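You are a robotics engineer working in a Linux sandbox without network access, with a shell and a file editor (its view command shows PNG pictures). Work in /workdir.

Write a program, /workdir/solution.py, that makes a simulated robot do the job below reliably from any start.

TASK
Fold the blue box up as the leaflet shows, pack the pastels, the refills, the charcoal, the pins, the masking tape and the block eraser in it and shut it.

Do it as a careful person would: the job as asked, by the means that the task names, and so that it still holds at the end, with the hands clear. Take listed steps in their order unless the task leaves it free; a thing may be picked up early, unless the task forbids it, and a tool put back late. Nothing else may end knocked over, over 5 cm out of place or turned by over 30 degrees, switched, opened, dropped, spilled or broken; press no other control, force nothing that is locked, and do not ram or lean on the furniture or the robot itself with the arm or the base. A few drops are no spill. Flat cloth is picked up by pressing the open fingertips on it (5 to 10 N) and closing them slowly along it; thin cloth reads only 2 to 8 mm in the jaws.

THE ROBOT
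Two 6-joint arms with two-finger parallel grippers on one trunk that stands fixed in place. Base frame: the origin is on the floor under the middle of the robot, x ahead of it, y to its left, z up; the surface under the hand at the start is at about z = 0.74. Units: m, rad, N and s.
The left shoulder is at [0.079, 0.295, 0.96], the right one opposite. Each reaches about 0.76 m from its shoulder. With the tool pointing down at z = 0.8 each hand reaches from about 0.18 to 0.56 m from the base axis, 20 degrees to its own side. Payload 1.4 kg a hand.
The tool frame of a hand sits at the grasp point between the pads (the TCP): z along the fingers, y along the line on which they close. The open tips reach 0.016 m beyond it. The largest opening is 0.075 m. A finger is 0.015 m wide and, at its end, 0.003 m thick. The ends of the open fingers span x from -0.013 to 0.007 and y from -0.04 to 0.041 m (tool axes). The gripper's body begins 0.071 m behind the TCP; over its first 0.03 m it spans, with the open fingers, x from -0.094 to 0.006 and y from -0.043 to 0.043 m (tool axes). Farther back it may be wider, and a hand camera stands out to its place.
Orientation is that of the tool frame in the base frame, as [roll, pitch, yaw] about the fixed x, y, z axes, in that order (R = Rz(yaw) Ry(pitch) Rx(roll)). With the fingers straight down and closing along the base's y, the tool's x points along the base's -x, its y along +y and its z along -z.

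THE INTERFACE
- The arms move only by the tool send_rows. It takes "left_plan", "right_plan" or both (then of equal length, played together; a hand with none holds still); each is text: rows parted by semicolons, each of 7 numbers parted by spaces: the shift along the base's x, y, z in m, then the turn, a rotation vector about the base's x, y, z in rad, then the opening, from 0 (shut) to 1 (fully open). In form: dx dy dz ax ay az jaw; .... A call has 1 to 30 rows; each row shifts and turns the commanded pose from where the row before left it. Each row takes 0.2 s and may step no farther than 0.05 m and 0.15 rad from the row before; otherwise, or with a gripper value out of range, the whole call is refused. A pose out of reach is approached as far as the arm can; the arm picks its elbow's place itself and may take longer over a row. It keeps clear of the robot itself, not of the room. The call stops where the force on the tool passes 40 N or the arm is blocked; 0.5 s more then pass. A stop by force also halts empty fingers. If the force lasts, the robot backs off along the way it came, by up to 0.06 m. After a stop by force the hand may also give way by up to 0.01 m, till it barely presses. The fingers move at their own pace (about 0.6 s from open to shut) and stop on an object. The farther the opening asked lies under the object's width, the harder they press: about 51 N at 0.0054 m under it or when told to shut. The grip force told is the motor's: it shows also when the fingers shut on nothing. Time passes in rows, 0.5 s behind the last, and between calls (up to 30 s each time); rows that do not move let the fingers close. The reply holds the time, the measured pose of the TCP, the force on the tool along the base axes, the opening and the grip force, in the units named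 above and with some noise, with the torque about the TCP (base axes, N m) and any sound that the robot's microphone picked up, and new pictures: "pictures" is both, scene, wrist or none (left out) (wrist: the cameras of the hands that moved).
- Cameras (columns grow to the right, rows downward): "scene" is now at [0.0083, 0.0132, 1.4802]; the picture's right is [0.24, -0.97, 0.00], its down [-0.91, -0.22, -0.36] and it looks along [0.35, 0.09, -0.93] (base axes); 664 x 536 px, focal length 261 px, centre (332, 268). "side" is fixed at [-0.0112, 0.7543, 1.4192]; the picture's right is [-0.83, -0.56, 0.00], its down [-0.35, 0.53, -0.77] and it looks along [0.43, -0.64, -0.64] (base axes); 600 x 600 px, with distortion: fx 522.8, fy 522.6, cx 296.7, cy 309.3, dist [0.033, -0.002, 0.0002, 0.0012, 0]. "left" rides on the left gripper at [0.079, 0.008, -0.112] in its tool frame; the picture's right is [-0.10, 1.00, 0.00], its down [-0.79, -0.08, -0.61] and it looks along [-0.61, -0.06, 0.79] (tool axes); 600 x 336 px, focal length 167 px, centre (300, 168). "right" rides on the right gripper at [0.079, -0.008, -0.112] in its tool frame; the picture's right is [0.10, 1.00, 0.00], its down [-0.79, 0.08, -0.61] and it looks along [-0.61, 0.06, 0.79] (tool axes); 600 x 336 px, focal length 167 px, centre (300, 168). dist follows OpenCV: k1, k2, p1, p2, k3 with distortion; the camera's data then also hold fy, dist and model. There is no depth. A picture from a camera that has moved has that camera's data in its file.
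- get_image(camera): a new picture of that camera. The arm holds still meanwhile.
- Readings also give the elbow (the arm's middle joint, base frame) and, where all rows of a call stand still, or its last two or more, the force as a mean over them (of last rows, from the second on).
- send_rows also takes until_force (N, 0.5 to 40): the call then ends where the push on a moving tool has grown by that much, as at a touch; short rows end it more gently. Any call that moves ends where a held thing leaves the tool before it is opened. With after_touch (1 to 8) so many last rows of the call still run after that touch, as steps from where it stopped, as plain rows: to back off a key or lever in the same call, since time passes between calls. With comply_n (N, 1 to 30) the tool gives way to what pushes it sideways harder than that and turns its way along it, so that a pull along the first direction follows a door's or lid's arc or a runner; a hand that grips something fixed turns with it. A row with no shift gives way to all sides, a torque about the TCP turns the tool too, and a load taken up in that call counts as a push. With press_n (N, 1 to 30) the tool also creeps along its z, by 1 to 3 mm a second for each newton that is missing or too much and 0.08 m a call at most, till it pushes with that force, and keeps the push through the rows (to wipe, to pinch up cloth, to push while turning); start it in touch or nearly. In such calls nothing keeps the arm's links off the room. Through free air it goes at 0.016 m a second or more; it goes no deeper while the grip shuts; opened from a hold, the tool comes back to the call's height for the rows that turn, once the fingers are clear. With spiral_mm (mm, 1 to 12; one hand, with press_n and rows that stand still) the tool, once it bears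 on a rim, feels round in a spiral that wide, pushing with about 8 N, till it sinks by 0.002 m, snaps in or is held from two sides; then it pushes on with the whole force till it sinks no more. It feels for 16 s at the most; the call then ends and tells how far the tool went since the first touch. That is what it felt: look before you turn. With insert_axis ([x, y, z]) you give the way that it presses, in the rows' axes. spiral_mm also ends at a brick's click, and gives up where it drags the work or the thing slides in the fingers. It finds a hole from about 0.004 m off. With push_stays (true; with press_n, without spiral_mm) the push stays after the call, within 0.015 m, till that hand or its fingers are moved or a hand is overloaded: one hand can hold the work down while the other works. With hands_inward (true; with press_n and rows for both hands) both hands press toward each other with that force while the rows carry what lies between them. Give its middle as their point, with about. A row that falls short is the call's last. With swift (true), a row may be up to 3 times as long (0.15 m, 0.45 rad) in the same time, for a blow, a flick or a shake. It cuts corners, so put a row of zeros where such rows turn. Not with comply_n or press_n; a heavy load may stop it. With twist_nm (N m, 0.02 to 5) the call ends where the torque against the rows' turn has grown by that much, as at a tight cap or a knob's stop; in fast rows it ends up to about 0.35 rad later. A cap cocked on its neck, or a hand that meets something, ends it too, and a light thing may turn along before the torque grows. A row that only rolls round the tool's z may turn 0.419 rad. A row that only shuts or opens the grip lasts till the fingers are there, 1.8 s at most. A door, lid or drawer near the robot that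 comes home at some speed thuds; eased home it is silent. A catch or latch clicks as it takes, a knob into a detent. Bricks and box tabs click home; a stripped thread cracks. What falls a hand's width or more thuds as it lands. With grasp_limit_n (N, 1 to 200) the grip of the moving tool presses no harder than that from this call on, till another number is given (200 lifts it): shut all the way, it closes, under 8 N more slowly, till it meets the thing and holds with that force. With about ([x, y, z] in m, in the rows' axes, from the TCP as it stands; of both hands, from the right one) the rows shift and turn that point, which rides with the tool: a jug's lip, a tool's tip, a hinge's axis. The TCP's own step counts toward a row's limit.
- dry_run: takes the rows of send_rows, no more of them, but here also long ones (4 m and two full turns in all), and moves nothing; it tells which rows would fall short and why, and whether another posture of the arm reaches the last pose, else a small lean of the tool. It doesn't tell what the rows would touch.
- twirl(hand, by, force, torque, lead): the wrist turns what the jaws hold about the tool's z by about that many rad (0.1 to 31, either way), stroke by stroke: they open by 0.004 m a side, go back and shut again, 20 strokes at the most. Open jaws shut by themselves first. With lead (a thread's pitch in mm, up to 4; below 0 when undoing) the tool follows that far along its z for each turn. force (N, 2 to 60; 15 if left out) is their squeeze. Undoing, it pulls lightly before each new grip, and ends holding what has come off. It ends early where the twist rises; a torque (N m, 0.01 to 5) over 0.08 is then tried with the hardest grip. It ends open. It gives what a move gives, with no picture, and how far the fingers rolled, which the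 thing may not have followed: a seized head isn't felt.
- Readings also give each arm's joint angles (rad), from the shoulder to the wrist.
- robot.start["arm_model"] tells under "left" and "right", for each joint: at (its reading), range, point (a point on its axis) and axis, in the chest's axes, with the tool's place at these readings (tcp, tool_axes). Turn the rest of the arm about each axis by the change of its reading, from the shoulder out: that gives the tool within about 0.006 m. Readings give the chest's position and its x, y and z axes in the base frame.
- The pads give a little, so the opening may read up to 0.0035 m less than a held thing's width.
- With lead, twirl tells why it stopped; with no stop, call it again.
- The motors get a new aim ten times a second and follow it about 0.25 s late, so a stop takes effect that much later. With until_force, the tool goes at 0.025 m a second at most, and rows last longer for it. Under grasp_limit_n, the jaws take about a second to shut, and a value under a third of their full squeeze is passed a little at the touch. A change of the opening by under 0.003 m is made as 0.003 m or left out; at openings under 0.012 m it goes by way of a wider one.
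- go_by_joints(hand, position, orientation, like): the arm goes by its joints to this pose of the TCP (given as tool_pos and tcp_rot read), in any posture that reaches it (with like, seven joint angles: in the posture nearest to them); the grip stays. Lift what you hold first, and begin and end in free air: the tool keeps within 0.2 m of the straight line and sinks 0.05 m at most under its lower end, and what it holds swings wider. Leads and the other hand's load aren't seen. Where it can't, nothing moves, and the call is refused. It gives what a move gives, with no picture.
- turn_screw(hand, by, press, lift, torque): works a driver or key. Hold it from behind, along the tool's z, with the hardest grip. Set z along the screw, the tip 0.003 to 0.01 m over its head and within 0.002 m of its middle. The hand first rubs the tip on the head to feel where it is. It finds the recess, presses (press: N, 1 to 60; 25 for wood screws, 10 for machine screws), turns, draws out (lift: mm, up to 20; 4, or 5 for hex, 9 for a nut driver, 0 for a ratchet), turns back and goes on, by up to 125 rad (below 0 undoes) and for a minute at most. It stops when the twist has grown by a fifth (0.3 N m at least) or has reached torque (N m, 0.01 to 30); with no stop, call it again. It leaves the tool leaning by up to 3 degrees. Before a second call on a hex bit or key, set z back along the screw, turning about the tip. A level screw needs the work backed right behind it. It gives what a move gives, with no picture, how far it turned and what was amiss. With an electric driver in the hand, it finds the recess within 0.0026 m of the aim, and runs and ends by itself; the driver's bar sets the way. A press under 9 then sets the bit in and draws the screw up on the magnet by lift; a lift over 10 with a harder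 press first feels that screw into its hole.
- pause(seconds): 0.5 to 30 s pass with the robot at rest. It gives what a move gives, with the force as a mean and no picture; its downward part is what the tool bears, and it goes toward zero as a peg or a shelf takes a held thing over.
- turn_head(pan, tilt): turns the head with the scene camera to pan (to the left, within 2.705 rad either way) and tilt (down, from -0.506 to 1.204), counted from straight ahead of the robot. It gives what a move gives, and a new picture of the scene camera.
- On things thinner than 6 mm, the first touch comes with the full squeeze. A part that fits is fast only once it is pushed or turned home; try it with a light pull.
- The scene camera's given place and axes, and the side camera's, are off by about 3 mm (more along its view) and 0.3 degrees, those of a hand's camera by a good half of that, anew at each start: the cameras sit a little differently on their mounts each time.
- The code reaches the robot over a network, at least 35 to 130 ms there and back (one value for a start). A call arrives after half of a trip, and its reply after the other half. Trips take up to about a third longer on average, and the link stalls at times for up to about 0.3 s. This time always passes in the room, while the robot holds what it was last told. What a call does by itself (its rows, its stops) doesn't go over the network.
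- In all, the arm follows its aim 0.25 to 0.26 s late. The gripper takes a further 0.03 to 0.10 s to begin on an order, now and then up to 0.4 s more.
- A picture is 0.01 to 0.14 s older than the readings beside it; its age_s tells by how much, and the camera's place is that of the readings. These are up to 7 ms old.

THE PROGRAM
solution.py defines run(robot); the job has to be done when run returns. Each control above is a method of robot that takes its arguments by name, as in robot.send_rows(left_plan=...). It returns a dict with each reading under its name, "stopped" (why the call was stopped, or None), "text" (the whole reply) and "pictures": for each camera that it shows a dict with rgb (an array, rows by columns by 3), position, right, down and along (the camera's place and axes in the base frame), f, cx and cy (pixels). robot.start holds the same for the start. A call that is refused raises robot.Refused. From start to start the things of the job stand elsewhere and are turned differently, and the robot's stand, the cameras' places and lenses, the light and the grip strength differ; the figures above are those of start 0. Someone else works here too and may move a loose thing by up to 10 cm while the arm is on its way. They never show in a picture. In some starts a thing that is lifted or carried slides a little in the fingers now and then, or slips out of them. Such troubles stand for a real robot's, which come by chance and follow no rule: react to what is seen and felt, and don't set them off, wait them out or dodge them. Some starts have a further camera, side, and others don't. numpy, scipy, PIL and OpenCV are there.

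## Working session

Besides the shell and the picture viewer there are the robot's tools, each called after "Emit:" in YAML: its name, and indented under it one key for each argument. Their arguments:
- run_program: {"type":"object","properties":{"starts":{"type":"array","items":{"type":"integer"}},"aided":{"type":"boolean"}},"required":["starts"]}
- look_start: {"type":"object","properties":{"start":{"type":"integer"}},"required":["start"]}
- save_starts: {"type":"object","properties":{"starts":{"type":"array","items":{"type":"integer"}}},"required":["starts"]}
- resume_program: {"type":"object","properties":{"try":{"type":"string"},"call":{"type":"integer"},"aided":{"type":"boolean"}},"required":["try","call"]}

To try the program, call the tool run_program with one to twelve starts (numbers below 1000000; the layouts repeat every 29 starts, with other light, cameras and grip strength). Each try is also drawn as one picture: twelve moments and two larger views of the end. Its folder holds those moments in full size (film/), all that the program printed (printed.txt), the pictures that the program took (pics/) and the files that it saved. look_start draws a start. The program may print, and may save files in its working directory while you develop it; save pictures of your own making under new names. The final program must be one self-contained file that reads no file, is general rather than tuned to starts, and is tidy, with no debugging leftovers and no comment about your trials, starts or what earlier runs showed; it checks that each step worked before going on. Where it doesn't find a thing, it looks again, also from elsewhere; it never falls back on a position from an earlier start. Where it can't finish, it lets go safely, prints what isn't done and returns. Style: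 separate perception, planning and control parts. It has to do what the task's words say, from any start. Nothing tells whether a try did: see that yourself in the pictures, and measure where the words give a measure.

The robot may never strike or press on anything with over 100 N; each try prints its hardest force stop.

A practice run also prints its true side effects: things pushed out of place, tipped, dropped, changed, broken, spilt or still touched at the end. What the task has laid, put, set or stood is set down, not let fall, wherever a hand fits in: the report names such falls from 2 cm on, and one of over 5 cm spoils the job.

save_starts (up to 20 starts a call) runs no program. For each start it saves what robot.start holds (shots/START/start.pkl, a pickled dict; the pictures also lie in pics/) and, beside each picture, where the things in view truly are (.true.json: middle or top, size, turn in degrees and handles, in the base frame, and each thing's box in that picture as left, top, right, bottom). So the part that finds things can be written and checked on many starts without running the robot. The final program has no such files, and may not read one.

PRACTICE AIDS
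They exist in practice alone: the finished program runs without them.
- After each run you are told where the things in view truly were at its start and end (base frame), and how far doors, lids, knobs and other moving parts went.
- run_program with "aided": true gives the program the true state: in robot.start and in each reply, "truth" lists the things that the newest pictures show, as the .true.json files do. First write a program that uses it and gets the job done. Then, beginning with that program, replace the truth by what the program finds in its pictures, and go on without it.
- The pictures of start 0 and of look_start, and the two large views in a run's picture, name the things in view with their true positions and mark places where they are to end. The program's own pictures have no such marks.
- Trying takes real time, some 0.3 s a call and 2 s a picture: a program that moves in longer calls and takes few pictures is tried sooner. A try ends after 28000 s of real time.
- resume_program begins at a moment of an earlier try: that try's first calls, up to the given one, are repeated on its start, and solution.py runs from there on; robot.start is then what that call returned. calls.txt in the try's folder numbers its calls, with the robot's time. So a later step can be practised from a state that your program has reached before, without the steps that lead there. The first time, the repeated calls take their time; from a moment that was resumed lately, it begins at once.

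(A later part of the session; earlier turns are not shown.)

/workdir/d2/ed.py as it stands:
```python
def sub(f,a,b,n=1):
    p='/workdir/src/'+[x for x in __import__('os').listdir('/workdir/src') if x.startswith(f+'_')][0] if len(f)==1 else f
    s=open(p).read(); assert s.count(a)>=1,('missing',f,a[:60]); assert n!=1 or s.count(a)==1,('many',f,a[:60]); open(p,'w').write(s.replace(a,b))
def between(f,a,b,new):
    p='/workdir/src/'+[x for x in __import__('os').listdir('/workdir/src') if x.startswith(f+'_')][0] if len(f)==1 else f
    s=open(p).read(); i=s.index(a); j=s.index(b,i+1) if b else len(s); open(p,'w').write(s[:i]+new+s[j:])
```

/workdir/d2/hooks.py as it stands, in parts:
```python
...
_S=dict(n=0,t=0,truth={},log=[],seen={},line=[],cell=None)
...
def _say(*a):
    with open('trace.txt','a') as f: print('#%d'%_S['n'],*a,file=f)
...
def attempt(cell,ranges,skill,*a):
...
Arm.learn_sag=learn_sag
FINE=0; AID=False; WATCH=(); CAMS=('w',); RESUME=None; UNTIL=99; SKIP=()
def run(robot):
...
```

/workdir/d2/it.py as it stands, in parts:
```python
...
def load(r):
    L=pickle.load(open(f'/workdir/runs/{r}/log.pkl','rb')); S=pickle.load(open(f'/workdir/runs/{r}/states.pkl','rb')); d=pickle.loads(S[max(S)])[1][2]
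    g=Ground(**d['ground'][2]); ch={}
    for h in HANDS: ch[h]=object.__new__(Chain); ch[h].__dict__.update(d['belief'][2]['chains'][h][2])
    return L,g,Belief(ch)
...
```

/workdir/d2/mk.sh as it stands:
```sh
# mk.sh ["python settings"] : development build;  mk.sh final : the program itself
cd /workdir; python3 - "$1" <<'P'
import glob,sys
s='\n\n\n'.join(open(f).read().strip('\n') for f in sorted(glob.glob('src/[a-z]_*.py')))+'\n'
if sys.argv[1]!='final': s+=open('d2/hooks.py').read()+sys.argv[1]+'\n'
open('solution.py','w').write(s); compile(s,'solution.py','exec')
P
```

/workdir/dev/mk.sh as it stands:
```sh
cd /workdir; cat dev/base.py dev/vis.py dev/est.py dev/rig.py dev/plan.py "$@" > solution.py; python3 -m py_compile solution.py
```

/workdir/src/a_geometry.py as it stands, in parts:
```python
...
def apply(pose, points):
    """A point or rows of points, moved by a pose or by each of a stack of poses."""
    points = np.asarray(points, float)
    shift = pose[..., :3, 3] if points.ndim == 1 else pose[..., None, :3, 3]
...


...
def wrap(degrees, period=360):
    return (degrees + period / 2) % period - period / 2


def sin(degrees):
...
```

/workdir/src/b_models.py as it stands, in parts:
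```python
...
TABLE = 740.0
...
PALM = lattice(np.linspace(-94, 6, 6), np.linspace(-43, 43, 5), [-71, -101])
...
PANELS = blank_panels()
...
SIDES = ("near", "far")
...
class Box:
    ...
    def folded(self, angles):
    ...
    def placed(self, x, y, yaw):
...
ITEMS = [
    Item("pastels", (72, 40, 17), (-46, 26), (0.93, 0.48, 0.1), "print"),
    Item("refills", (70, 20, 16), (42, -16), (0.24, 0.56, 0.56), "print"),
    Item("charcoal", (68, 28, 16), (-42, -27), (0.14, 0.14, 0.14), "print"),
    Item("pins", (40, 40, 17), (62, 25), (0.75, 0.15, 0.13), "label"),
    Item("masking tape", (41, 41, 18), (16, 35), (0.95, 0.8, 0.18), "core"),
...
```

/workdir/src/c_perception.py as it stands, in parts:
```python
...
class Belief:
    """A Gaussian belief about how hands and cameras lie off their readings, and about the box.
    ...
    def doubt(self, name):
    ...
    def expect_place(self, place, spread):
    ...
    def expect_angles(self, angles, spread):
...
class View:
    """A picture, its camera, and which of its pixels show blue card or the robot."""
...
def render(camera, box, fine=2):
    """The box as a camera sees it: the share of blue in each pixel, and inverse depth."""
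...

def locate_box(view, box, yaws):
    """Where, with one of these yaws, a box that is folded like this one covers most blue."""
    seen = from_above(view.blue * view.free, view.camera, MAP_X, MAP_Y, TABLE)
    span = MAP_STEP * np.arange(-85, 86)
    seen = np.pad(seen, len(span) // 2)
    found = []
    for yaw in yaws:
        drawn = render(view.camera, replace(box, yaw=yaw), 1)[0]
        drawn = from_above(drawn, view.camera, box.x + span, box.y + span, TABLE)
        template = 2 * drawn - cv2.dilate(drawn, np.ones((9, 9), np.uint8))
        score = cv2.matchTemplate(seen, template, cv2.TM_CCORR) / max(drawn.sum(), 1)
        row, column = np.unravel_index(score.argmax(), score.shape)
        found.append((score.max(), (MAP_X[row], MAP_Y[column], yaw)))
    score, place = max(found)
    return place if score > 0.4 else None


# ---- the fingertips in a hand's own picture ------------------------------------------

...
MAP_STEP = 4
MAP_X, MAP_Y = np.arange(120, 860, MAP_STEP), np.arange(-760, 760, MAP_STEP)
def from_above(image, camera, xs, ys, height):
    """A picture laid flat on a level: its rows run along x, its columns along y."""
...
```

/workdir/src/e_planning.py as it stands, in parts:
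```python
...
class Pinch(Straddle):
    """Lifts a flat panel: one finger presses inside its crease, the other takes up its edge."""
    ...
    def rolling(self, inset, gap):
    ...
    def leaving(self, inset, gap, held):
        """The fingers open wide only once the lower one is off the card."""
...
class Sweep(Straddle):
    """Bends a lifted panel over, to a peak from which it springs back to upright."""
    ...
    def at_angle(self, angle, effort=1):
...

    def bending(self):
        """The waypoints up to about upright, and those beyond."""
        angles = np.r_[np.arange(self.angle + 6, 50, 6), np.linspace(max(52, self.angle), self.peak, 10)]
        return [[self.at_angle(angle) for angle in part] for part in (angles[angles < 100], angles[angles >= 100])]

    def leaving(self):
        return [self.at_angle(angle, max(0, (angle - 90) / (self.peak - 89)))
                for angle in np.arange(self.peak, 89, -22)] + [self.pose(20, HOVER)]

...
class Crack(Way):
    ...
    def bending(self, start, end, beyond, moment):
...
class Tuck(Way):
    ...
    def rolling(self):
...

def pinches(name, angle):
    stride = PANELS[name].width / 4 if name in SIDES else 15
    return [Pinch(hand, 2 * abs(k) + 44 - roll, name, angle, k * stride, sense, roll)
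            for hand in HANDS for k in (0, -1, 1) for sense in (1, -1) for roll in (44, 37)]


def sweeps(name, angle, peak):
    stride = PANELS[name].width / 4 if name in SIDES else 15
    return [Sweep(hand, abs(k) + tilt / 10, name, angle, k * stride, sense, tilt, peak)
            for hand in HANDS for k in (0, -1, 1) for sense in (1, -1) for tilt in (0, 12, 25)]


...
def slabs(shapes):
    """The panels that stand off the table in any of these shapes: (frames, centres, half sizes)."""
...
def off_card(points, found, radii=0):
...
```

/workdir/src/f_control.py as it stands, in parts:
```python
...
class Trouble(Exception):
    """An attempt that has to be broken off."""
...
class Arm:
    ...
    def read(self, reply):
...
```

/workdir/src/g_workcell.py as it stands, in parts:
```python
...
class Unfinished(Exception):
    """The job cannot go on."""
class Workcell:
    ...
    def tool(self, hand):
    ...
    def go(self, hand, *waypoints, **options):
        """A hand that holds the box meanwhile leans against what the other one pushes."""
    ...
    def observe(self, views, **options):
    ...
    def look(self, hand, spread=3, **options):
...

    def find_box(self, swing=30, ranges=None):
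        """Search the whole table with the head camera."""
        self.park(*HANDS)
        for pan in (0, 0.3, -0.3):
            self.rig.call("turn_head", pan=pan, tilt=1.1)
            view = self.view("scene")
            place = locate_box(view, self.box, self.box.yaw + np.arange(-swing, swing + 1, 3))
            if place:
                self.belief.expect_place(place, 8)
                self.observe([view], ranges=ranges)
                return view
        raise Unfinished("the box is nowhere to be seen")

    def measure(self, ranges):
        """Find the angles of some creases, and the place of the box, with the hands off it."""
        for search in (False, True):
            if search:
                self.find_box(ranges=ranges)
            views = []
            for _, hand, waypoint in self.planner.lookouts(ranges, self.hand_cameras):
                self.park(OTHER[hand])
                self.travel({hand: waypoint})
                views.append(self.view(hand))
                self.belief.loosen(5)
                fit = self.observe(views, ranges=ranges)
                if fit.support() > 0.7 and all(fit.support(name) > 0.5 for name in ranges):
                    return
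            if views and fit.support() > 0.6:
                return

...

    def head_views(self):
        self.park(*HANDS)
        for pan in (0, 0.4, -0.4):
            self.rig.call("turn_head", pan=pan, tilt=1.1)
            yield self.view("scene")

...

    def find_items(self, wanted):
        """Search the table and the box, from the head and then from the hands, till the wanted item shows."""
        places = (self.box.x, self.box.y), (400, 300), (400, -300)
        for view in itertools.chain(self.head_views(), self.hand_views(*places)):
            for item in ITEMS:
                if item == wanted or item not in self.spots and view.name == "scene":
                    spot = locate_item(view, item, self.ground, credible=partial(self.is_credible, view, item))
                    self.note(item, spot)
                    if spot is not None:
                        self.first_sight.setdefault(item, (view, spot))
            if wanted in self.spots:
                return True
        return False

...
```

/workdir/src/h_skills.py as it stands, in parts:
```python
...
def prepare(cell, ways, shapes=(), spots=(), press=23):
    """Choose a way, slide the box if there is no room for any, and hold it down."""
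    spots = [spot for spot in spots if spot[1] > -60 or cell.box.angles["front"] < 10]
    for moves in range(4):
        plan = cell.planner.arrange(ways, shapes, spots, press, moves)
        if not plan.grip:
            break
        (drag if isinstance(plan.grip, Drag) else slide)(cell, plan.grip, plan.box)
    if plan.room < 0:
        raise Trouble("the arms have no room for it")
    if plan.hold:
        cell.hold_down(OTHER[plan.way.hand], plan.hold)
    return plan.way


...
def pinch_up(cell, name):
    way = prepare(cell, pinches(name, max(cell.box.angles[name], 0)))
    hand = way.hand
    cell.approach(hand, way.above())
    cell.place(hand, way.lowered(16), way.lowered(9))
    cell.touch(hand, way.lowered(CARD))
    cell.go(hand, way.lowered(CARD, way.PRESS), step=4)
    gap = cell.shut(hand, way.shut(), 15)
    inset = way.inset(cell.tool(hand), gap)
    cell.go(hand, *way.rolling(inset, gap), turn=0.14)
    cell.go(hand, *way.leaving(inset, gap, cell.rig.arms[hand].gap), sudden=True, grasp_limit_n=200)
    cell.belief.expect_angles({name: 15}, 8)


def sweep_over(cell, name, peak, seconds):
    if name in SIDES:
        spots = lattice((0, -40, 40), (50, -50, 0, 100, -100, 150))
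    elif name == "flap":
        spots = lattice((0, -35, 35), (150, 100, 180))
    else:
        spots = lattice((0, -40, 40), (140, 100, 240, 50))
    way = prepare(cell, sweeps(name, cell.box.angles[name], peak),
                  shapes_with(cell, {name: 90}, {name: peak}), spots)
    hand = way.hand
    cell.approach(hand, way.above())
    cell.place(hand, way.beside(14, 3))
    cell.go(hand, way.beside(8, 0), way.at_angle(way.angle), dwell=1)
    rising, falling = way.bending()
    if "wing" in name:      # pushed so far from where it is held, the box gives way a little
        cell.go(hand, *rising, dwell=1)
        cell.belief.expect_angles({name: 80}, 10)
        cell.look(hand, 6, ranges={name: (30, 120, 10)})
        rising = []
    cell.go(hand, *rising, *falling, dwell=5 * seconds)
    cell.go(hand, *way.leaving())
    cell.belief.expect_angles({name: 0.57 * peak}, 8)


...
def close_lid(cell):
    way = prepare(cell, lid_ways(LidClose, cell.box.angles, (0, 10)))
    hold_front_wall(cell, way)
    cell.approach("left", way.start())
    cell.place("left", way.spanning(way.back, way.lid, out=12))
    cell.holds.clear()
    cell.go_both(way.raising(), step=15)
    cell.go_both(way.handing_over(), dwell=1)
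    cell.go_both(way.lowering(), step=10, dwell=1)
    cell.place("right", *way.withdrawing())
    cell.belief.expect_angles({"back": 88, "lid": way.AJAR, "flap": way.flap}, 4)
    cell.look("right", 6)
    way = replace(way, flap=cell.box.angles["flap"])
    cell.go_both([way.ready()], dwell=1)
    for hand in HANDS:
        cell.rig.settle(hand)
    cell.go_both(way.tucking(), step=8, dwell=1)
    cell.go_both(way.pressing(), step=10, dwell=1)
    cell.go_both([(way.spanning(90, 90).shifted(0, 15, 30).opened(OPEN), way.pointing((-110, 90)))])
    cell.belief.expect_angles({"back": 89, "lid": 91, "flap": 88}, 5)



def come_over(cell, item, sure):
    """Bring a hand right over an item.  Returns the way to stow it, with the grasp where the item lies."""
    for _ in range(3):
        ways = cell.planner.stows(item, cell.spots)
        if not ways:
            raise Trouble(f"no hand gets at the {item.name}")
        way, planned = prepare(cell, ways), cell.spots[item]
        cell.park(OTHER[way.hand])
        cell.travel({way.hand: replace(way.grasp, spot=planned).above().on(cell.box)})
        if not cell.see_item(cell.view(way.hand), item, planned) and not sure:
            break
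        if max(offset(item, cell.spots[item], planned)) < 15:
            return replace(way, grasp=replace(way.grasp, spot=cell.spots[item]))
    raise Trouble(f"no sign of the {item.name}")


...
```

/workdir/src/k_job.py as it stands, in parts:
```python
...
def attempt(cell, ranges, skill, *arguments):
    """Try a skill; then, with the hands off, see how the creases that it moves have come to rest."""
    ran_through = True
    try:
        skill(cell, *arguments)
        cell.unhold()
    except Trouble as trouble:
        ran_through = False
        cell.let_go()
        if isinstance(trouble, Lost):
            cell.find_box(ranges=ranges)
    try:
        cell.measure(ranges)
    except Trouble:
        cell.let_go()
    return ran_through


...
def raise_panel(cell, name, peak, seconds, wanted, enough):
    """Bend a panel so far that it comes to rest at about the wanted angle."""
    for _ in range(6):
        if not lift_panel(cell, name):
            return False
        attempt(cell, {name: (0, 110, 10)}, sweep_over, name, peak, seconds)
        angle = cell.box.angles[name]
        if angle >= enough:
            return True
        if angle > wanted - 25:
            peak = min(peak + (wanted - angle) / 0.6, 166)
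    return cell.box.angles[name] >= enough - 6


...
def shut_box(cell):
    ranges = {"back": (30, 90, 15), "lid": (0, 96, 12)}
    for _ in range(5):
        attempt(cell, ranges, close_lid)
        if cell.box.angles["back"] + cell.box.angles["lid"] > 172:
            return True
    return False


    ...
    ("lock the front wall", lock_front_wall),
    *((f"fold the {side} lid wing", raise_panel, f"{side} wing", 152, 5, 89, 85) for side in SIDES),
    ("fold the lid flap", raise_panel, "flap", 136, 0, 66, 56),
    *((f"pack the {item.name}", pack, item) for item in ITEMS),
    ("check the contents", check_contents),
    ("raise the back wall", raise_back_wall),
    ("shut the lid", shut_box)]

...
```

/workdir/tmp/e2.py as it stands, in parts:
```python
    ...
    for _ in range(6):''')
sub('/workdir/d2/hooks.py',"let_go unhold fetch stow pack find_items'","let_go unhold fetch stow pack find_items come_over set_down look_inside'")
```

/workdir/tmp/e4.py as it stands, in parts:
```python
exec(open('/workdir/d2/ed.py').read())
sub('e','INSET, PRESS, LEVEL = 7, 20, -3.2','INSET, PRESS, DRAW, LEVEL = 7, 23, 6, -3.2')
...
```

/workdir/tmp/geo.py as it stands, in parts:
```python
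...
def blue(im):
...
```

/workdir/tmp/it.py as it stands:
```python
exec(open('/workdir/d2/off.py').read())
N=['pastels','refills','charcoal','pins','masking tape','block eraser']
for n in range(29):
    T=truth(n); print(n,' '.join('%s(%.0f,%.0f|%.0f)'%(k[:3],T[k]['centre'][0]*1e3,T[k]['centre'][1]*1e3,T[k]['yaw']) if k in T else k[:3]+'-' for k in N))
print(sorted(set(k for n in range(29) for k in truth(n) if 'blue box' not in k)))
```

```bash
cd /workdir; python3 - <<'P'
exec(open('/workdir/d2/ed.py').read())
between('c','def locate_box','# ---- the fingertips','''def locate_box(view, shapes, yaws):
    """Of the boxes that are folded like these and have these yaws, the one that best covers the blue."""
    seen = from_above((2 * view.blue - 1) * view.free, view.camera, MAP_X, MAP_Y, TABLE)
    span = MAP_STEP * np.arange(-85, 86)
    seen = np.pad(seen, len(span) // 2)
    found = []
    for box, yaw in itertools.product(shapes, yaws):
        drawn = render(view.camera, replace(box, yaw=yaw), 1)[0]
        drawn = from_above(drawn, view.camera, box.x + span, box.y + span, TABLE)
        rim = cv2.dilate(drawn, np.ones((9, 9), np.uint8)) - drawn
        score = cv2.matchTemplate(seen, drawn - 0.5 * rim, cv2.TM_CCORR)
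        row, column = np.unravel_index(score.argmax(), score.shape)
        found.append((score.max(), drawn.sum(), box.placed(MAP_X[row], MAP_Y[column], yaw)))
    score, area, box = max(found, key=lambda entry: entry[0])
    return box if score > 0.3 * area else None


''')
between('g','    def find_box(','    def measure(','''    def find_box(self, ranges=None, swing=30):
        """Search the whole table with the head camera.  Creases with a range may be at any angle in it."""
        ranges = ranges or {}
        grid = itertools.product(*(np.linspace(low, high, 4 if len(ranges) < 3 else 2)
                                   for low, high, _ in ranges.values()))
        shapes = [self.box] + [self.box.folded(dict(zip(ranges, angles))) for angles in grid if angles]
        for view in self.head_views():
            box = locate_box(view, shapes, self.box.yaw + np.arange(-swing, swing + 1, 3))
            if box:
                self.belief.expect_place((box.x, box.y, box.yaw), 8)
                self.belief.expect_angles({name: box.angles[name] for name in ranges}, 8)
                self.observe([view], ranges=ranges)
                return view
        raise Unfinished("the box is nowhere to be seen")

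''')
sub('g','self.find_box(ranges=ranges)','self.find_box(ranges)')
sub('k','cell.find_box(ranges=ranges)','cell.find_box(ranges)')
# head_views / hand_views before find_box
s=open('src/g_workcell.py').read(); i=s.index('    def head_views'); j=s.index('    def find_items'); blk=s[i:j]; s=s[:i]+s[j:]; s=s.replace('    def find_box(',blk+'    def find_box('); open('src/g_workcell.py','w').write(s)

between('e','    def bending(self):\n        """The waypoints up to about upright','    def leaving(self):','''    def stages(self):
        """The angles on the way: up to about upright, well beyond, and to the peak."""
        angles = np.r_[np.arange(self.angle + 6, 50, 6), np.linspace(max(52, self.angle), self.peak, 10)]
        return [part for part in np.split(angles, np.searchsorted(angles, (100, 125))) if len(part)]

    def urged(self, angle, extra):
        """With an extra push across the crease."""
        waypoint = self.at_angle(angle)
        return waypoint._replace(force=waypoint.force - extra * sin(angle) * self.panel.across)

    def lag(self, tool, angle):
        waypoint = self.at_angle(angle)
        return (apply(tool, waypoint.at) - apply(waypoint.pose, waypoint.at)) @ self.panel.across

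''')
between('h','    rising, falling = way.bending()','    cell.go(hand, *way.leaving())','''    extra = 0
    for angles in way.stages():
        cell.go(hand, *(way.urged(angle, extra) for angle in angles), dwell=1)
        if "wing" in name and angles[-1] < 100:     # pushed so far from where it is held, the box gives way
            cell.belief.expect_angles({name: 80}, 10)
            cell.look(hand, 6, ranges={name: (30, 120, 10)})
            cell.go(hand, way.urged(angles[-1], extra), dwell=1)
        for _ in range(3):      # a finger that lags would slide down to the crease
            lag = way.lag(cell.tool(hand), angles[-1])
            if lag > 4:
                extra = min(extra + 0.3 * lag, 7)
                cell.go(hand, way.urged(angles[-1], extra), dwell=1)
    if seconds:
        cell.go(hand, way.urged(peak, extra), dwell=5 * seconds - 4)
''')
between('e','def pinches(name, angle):','def sweeps','''def pinches(name, angles):
    """A rolled hand comes low, so it had better lean away from the panels that stand."""
    stride, found = PANELS[name].width / 4 if name in SIDES else 15, slabs([angles])
    ways = [Pinch(hand, 2 * abs(k) + 44 - roll, name, max(angles[name], 0), k * stride, sense, roll)
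            for hand in HANDS for k in (0, -1, 1) for sense in (1, -1) for roll in (44, 37)]
    gaps = [off_card(apply(way.rolling(way.INSET, way.span)[-1].pose, PALM), found) for way in ways]
    return [replace(way, cost=way.cost + max(24 - gap, 0)) for way, gap in zip(ways, gaps)]


''')
sub('h','pinches(name, max(cell.box.angles[name], 0))','pinches(name, cell.box.angles)')
sub('h','''    spots = [spot for spot in spots if spot[1] > -60 or cell.box.angles["front"] < 10]
''','''    least = 75 if cell.packed else -60 if cell.box.angles["front"] > 10 else -np.inf
    spots = [spot for spot in spots if spot[1] > least]
''')
sub('h','''    cell.look("right", 6)
    way = replace(way, flap''','''    cell.look("right", 6, ranges={"lid": (36, 84, 8)})
    if cell.box.angles["lid"] < way.AJAR - 16:
        raise Trouble("the lid has met something")
    way = replace(way, flap''')
sub('h','''88}, 5)



def come_over''','''88}, 5)


def come_over''')
sub('k','''            peak = min(peak + (wanted - angle) / 0.6, 166)
    return cell.box.angles[name] >= enough - 6
''','''            peak = min(peak + min((wanted - angle) / 0.6, 7), 166)
    return cell.box.angles[name] >= enough - 6


def fold_wing(cell, name):
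    """A wing that leans outward would land on the side wall."""
    if cell.box.angles[name] > 60:
        attempt(cell, {name: (50, 110, 10)}, lambda cell: None)
    return cell.box.angles[name] >= 86 or raise_panel(cell, name, 154, 5, 91, 87)
''')
sub('k','''    *((f"fold the {side} lid wing", raise_panel, f"{side} wing", 152, 5, 89, 85) for side in SIDES),
    ("fold the lid flap", raise_panel, "flap", 136, 0, 66, 56),
    *((f"pack the {item.name}", pack, item) for item in ITEMS),
''','''    ("fold the lid flap", raise_panel, "flap", 136, 0, 66, 56),
    *((f"fold the {side} lid wing", fold_wing, f"{side} wing") for side in SIDES),
    *((f"pack the {item.name}", pack, item) for item in ITEMS),
    *((f"check the {side} lid wing", fold_wing, f"{side} wing") for side in SIDES),
''')
sub('k','''        if cell.box.angles["back"] + cell.box.angles["lid"] > 172:''','''        if cell.box.angles["back"] + cell.box.angles["lid"] > 172 and cell.belief.doubt("lid") < 6:''')
s=open('d2/hooks.py').read()
s=s.replace("FINE=0; AID=False;","""_lag=Sweep.lag
def lag(s,t,a):
    r=_lag(s,t,a)
    if r>4 or a==s.peak and _S.get('lagn')!=_S['n']: _say('  lag',s.name,'%.0f: %.1f'%(a,r)); _S['lagn']=_S['n']
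    return r
Sweep.lag=lag
FINE=0; AID=False;""")
open('d2/hooks.py','w').write(s)
P
grep -n "doubt" src/*.py
export OMP_NUM_THREADS=1; cat > tmp/lb.py <<'P'
__name__='x'
exec(open('/workdir/d2/it.py').read())
for r in sorted(os.listdir('runs')):
    if r[:3] not in('084','088','089'): continue
    L,g,b0=load(r); S=[x for x in L if x['name']=='scene' and 'mean' in x]
    x=S[0]; b=Belief(b0.chains); b.expect_place((450,-50,0),100); v=View('scene',x['pic'],b,x['post']); t=x['truth'].get('blue box')
    if t:
        t0=time.time(); got=locate_box(v,[b.box],np.arange(-75,76,3)); print(r,'%.0f %.0f %.0f'%(got.x-t['centre'][0]*1e3,got.y-t['centre'][1]*1e3,wrap(got.yaw-t['yaw'],180)),end=' | ')
    if r=='089_start77':
        for x in S:
            if x['n']<680: continue
            b.mean=x['mean']; v=View('scene',x['pic'],b,x['post']); t=x['truth'].get('blue box'); t0=time.time()
            got=locate_box(v,[b.box]+[b.box.folded(dict(back=p,lid=q)) for p in np.linspace(30,90,4) for q in np.linspace(0,96,4)],np.arange(-30,31,3))
            print('\n  ',x['n'],'%.0f %.0f %.0f'%(got.x-t['centre'][0]*1e3,got.y-t['centre'][1]*1e3,wrap(got.yaw-t['yaw'],180)),got.angles['back'],got.angles['lid'],'%.1fs'%(time.time()-t0))
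P
python3 tmp/lb.py
```

```text
src/c_perception.py:31:    def doubt(self, name):
src/k_job.py:122:        if cell.box.angles["back"] + cell.box.angles["lid"] > 172 and cell.belief.doubt("lid") < 6:
084_start59 1 6 0 | 084_start60 1 2 0 | 084_start61 -2 -3 0 | 084_start62 5 -2 1 | 084_start64 -12 -1 -1 | 084_start65 1 -1 0 | 084_start67 -3 2 -1 | 084_start68 -7 0 1 | 089_start69 -2 4 0 | 089_start70 -6 3 0 | 089_start71 -8 2 1 | 089_start74 -1 8 1 | 089_start75 -7 0 1 | 089_start76 -3 5 0 | 089_start77 -6 -8 -1 | 
   688 -4 -2 2 70.0 0.0 2.9s

   705 -3 -11 1 70.0 0.0 2.8s

   717 -10 -11 1 70.0 0.0 2.7s

   725 -6 -3 3 70.0 0.0 2.7s

   734 -6 1 3 70.0 0.0 2.7s

   739 -6 1 3 70.0 0.0 2.8s

   757 -6 -11 3 70.0 0.0 2.9s
089_start78 -1 0 1 | 
```

```bash
cd /workdir; bash d2/mk.sh "AID=False" && python3 -c "import solution" && echo ok
```

```text
ok
```

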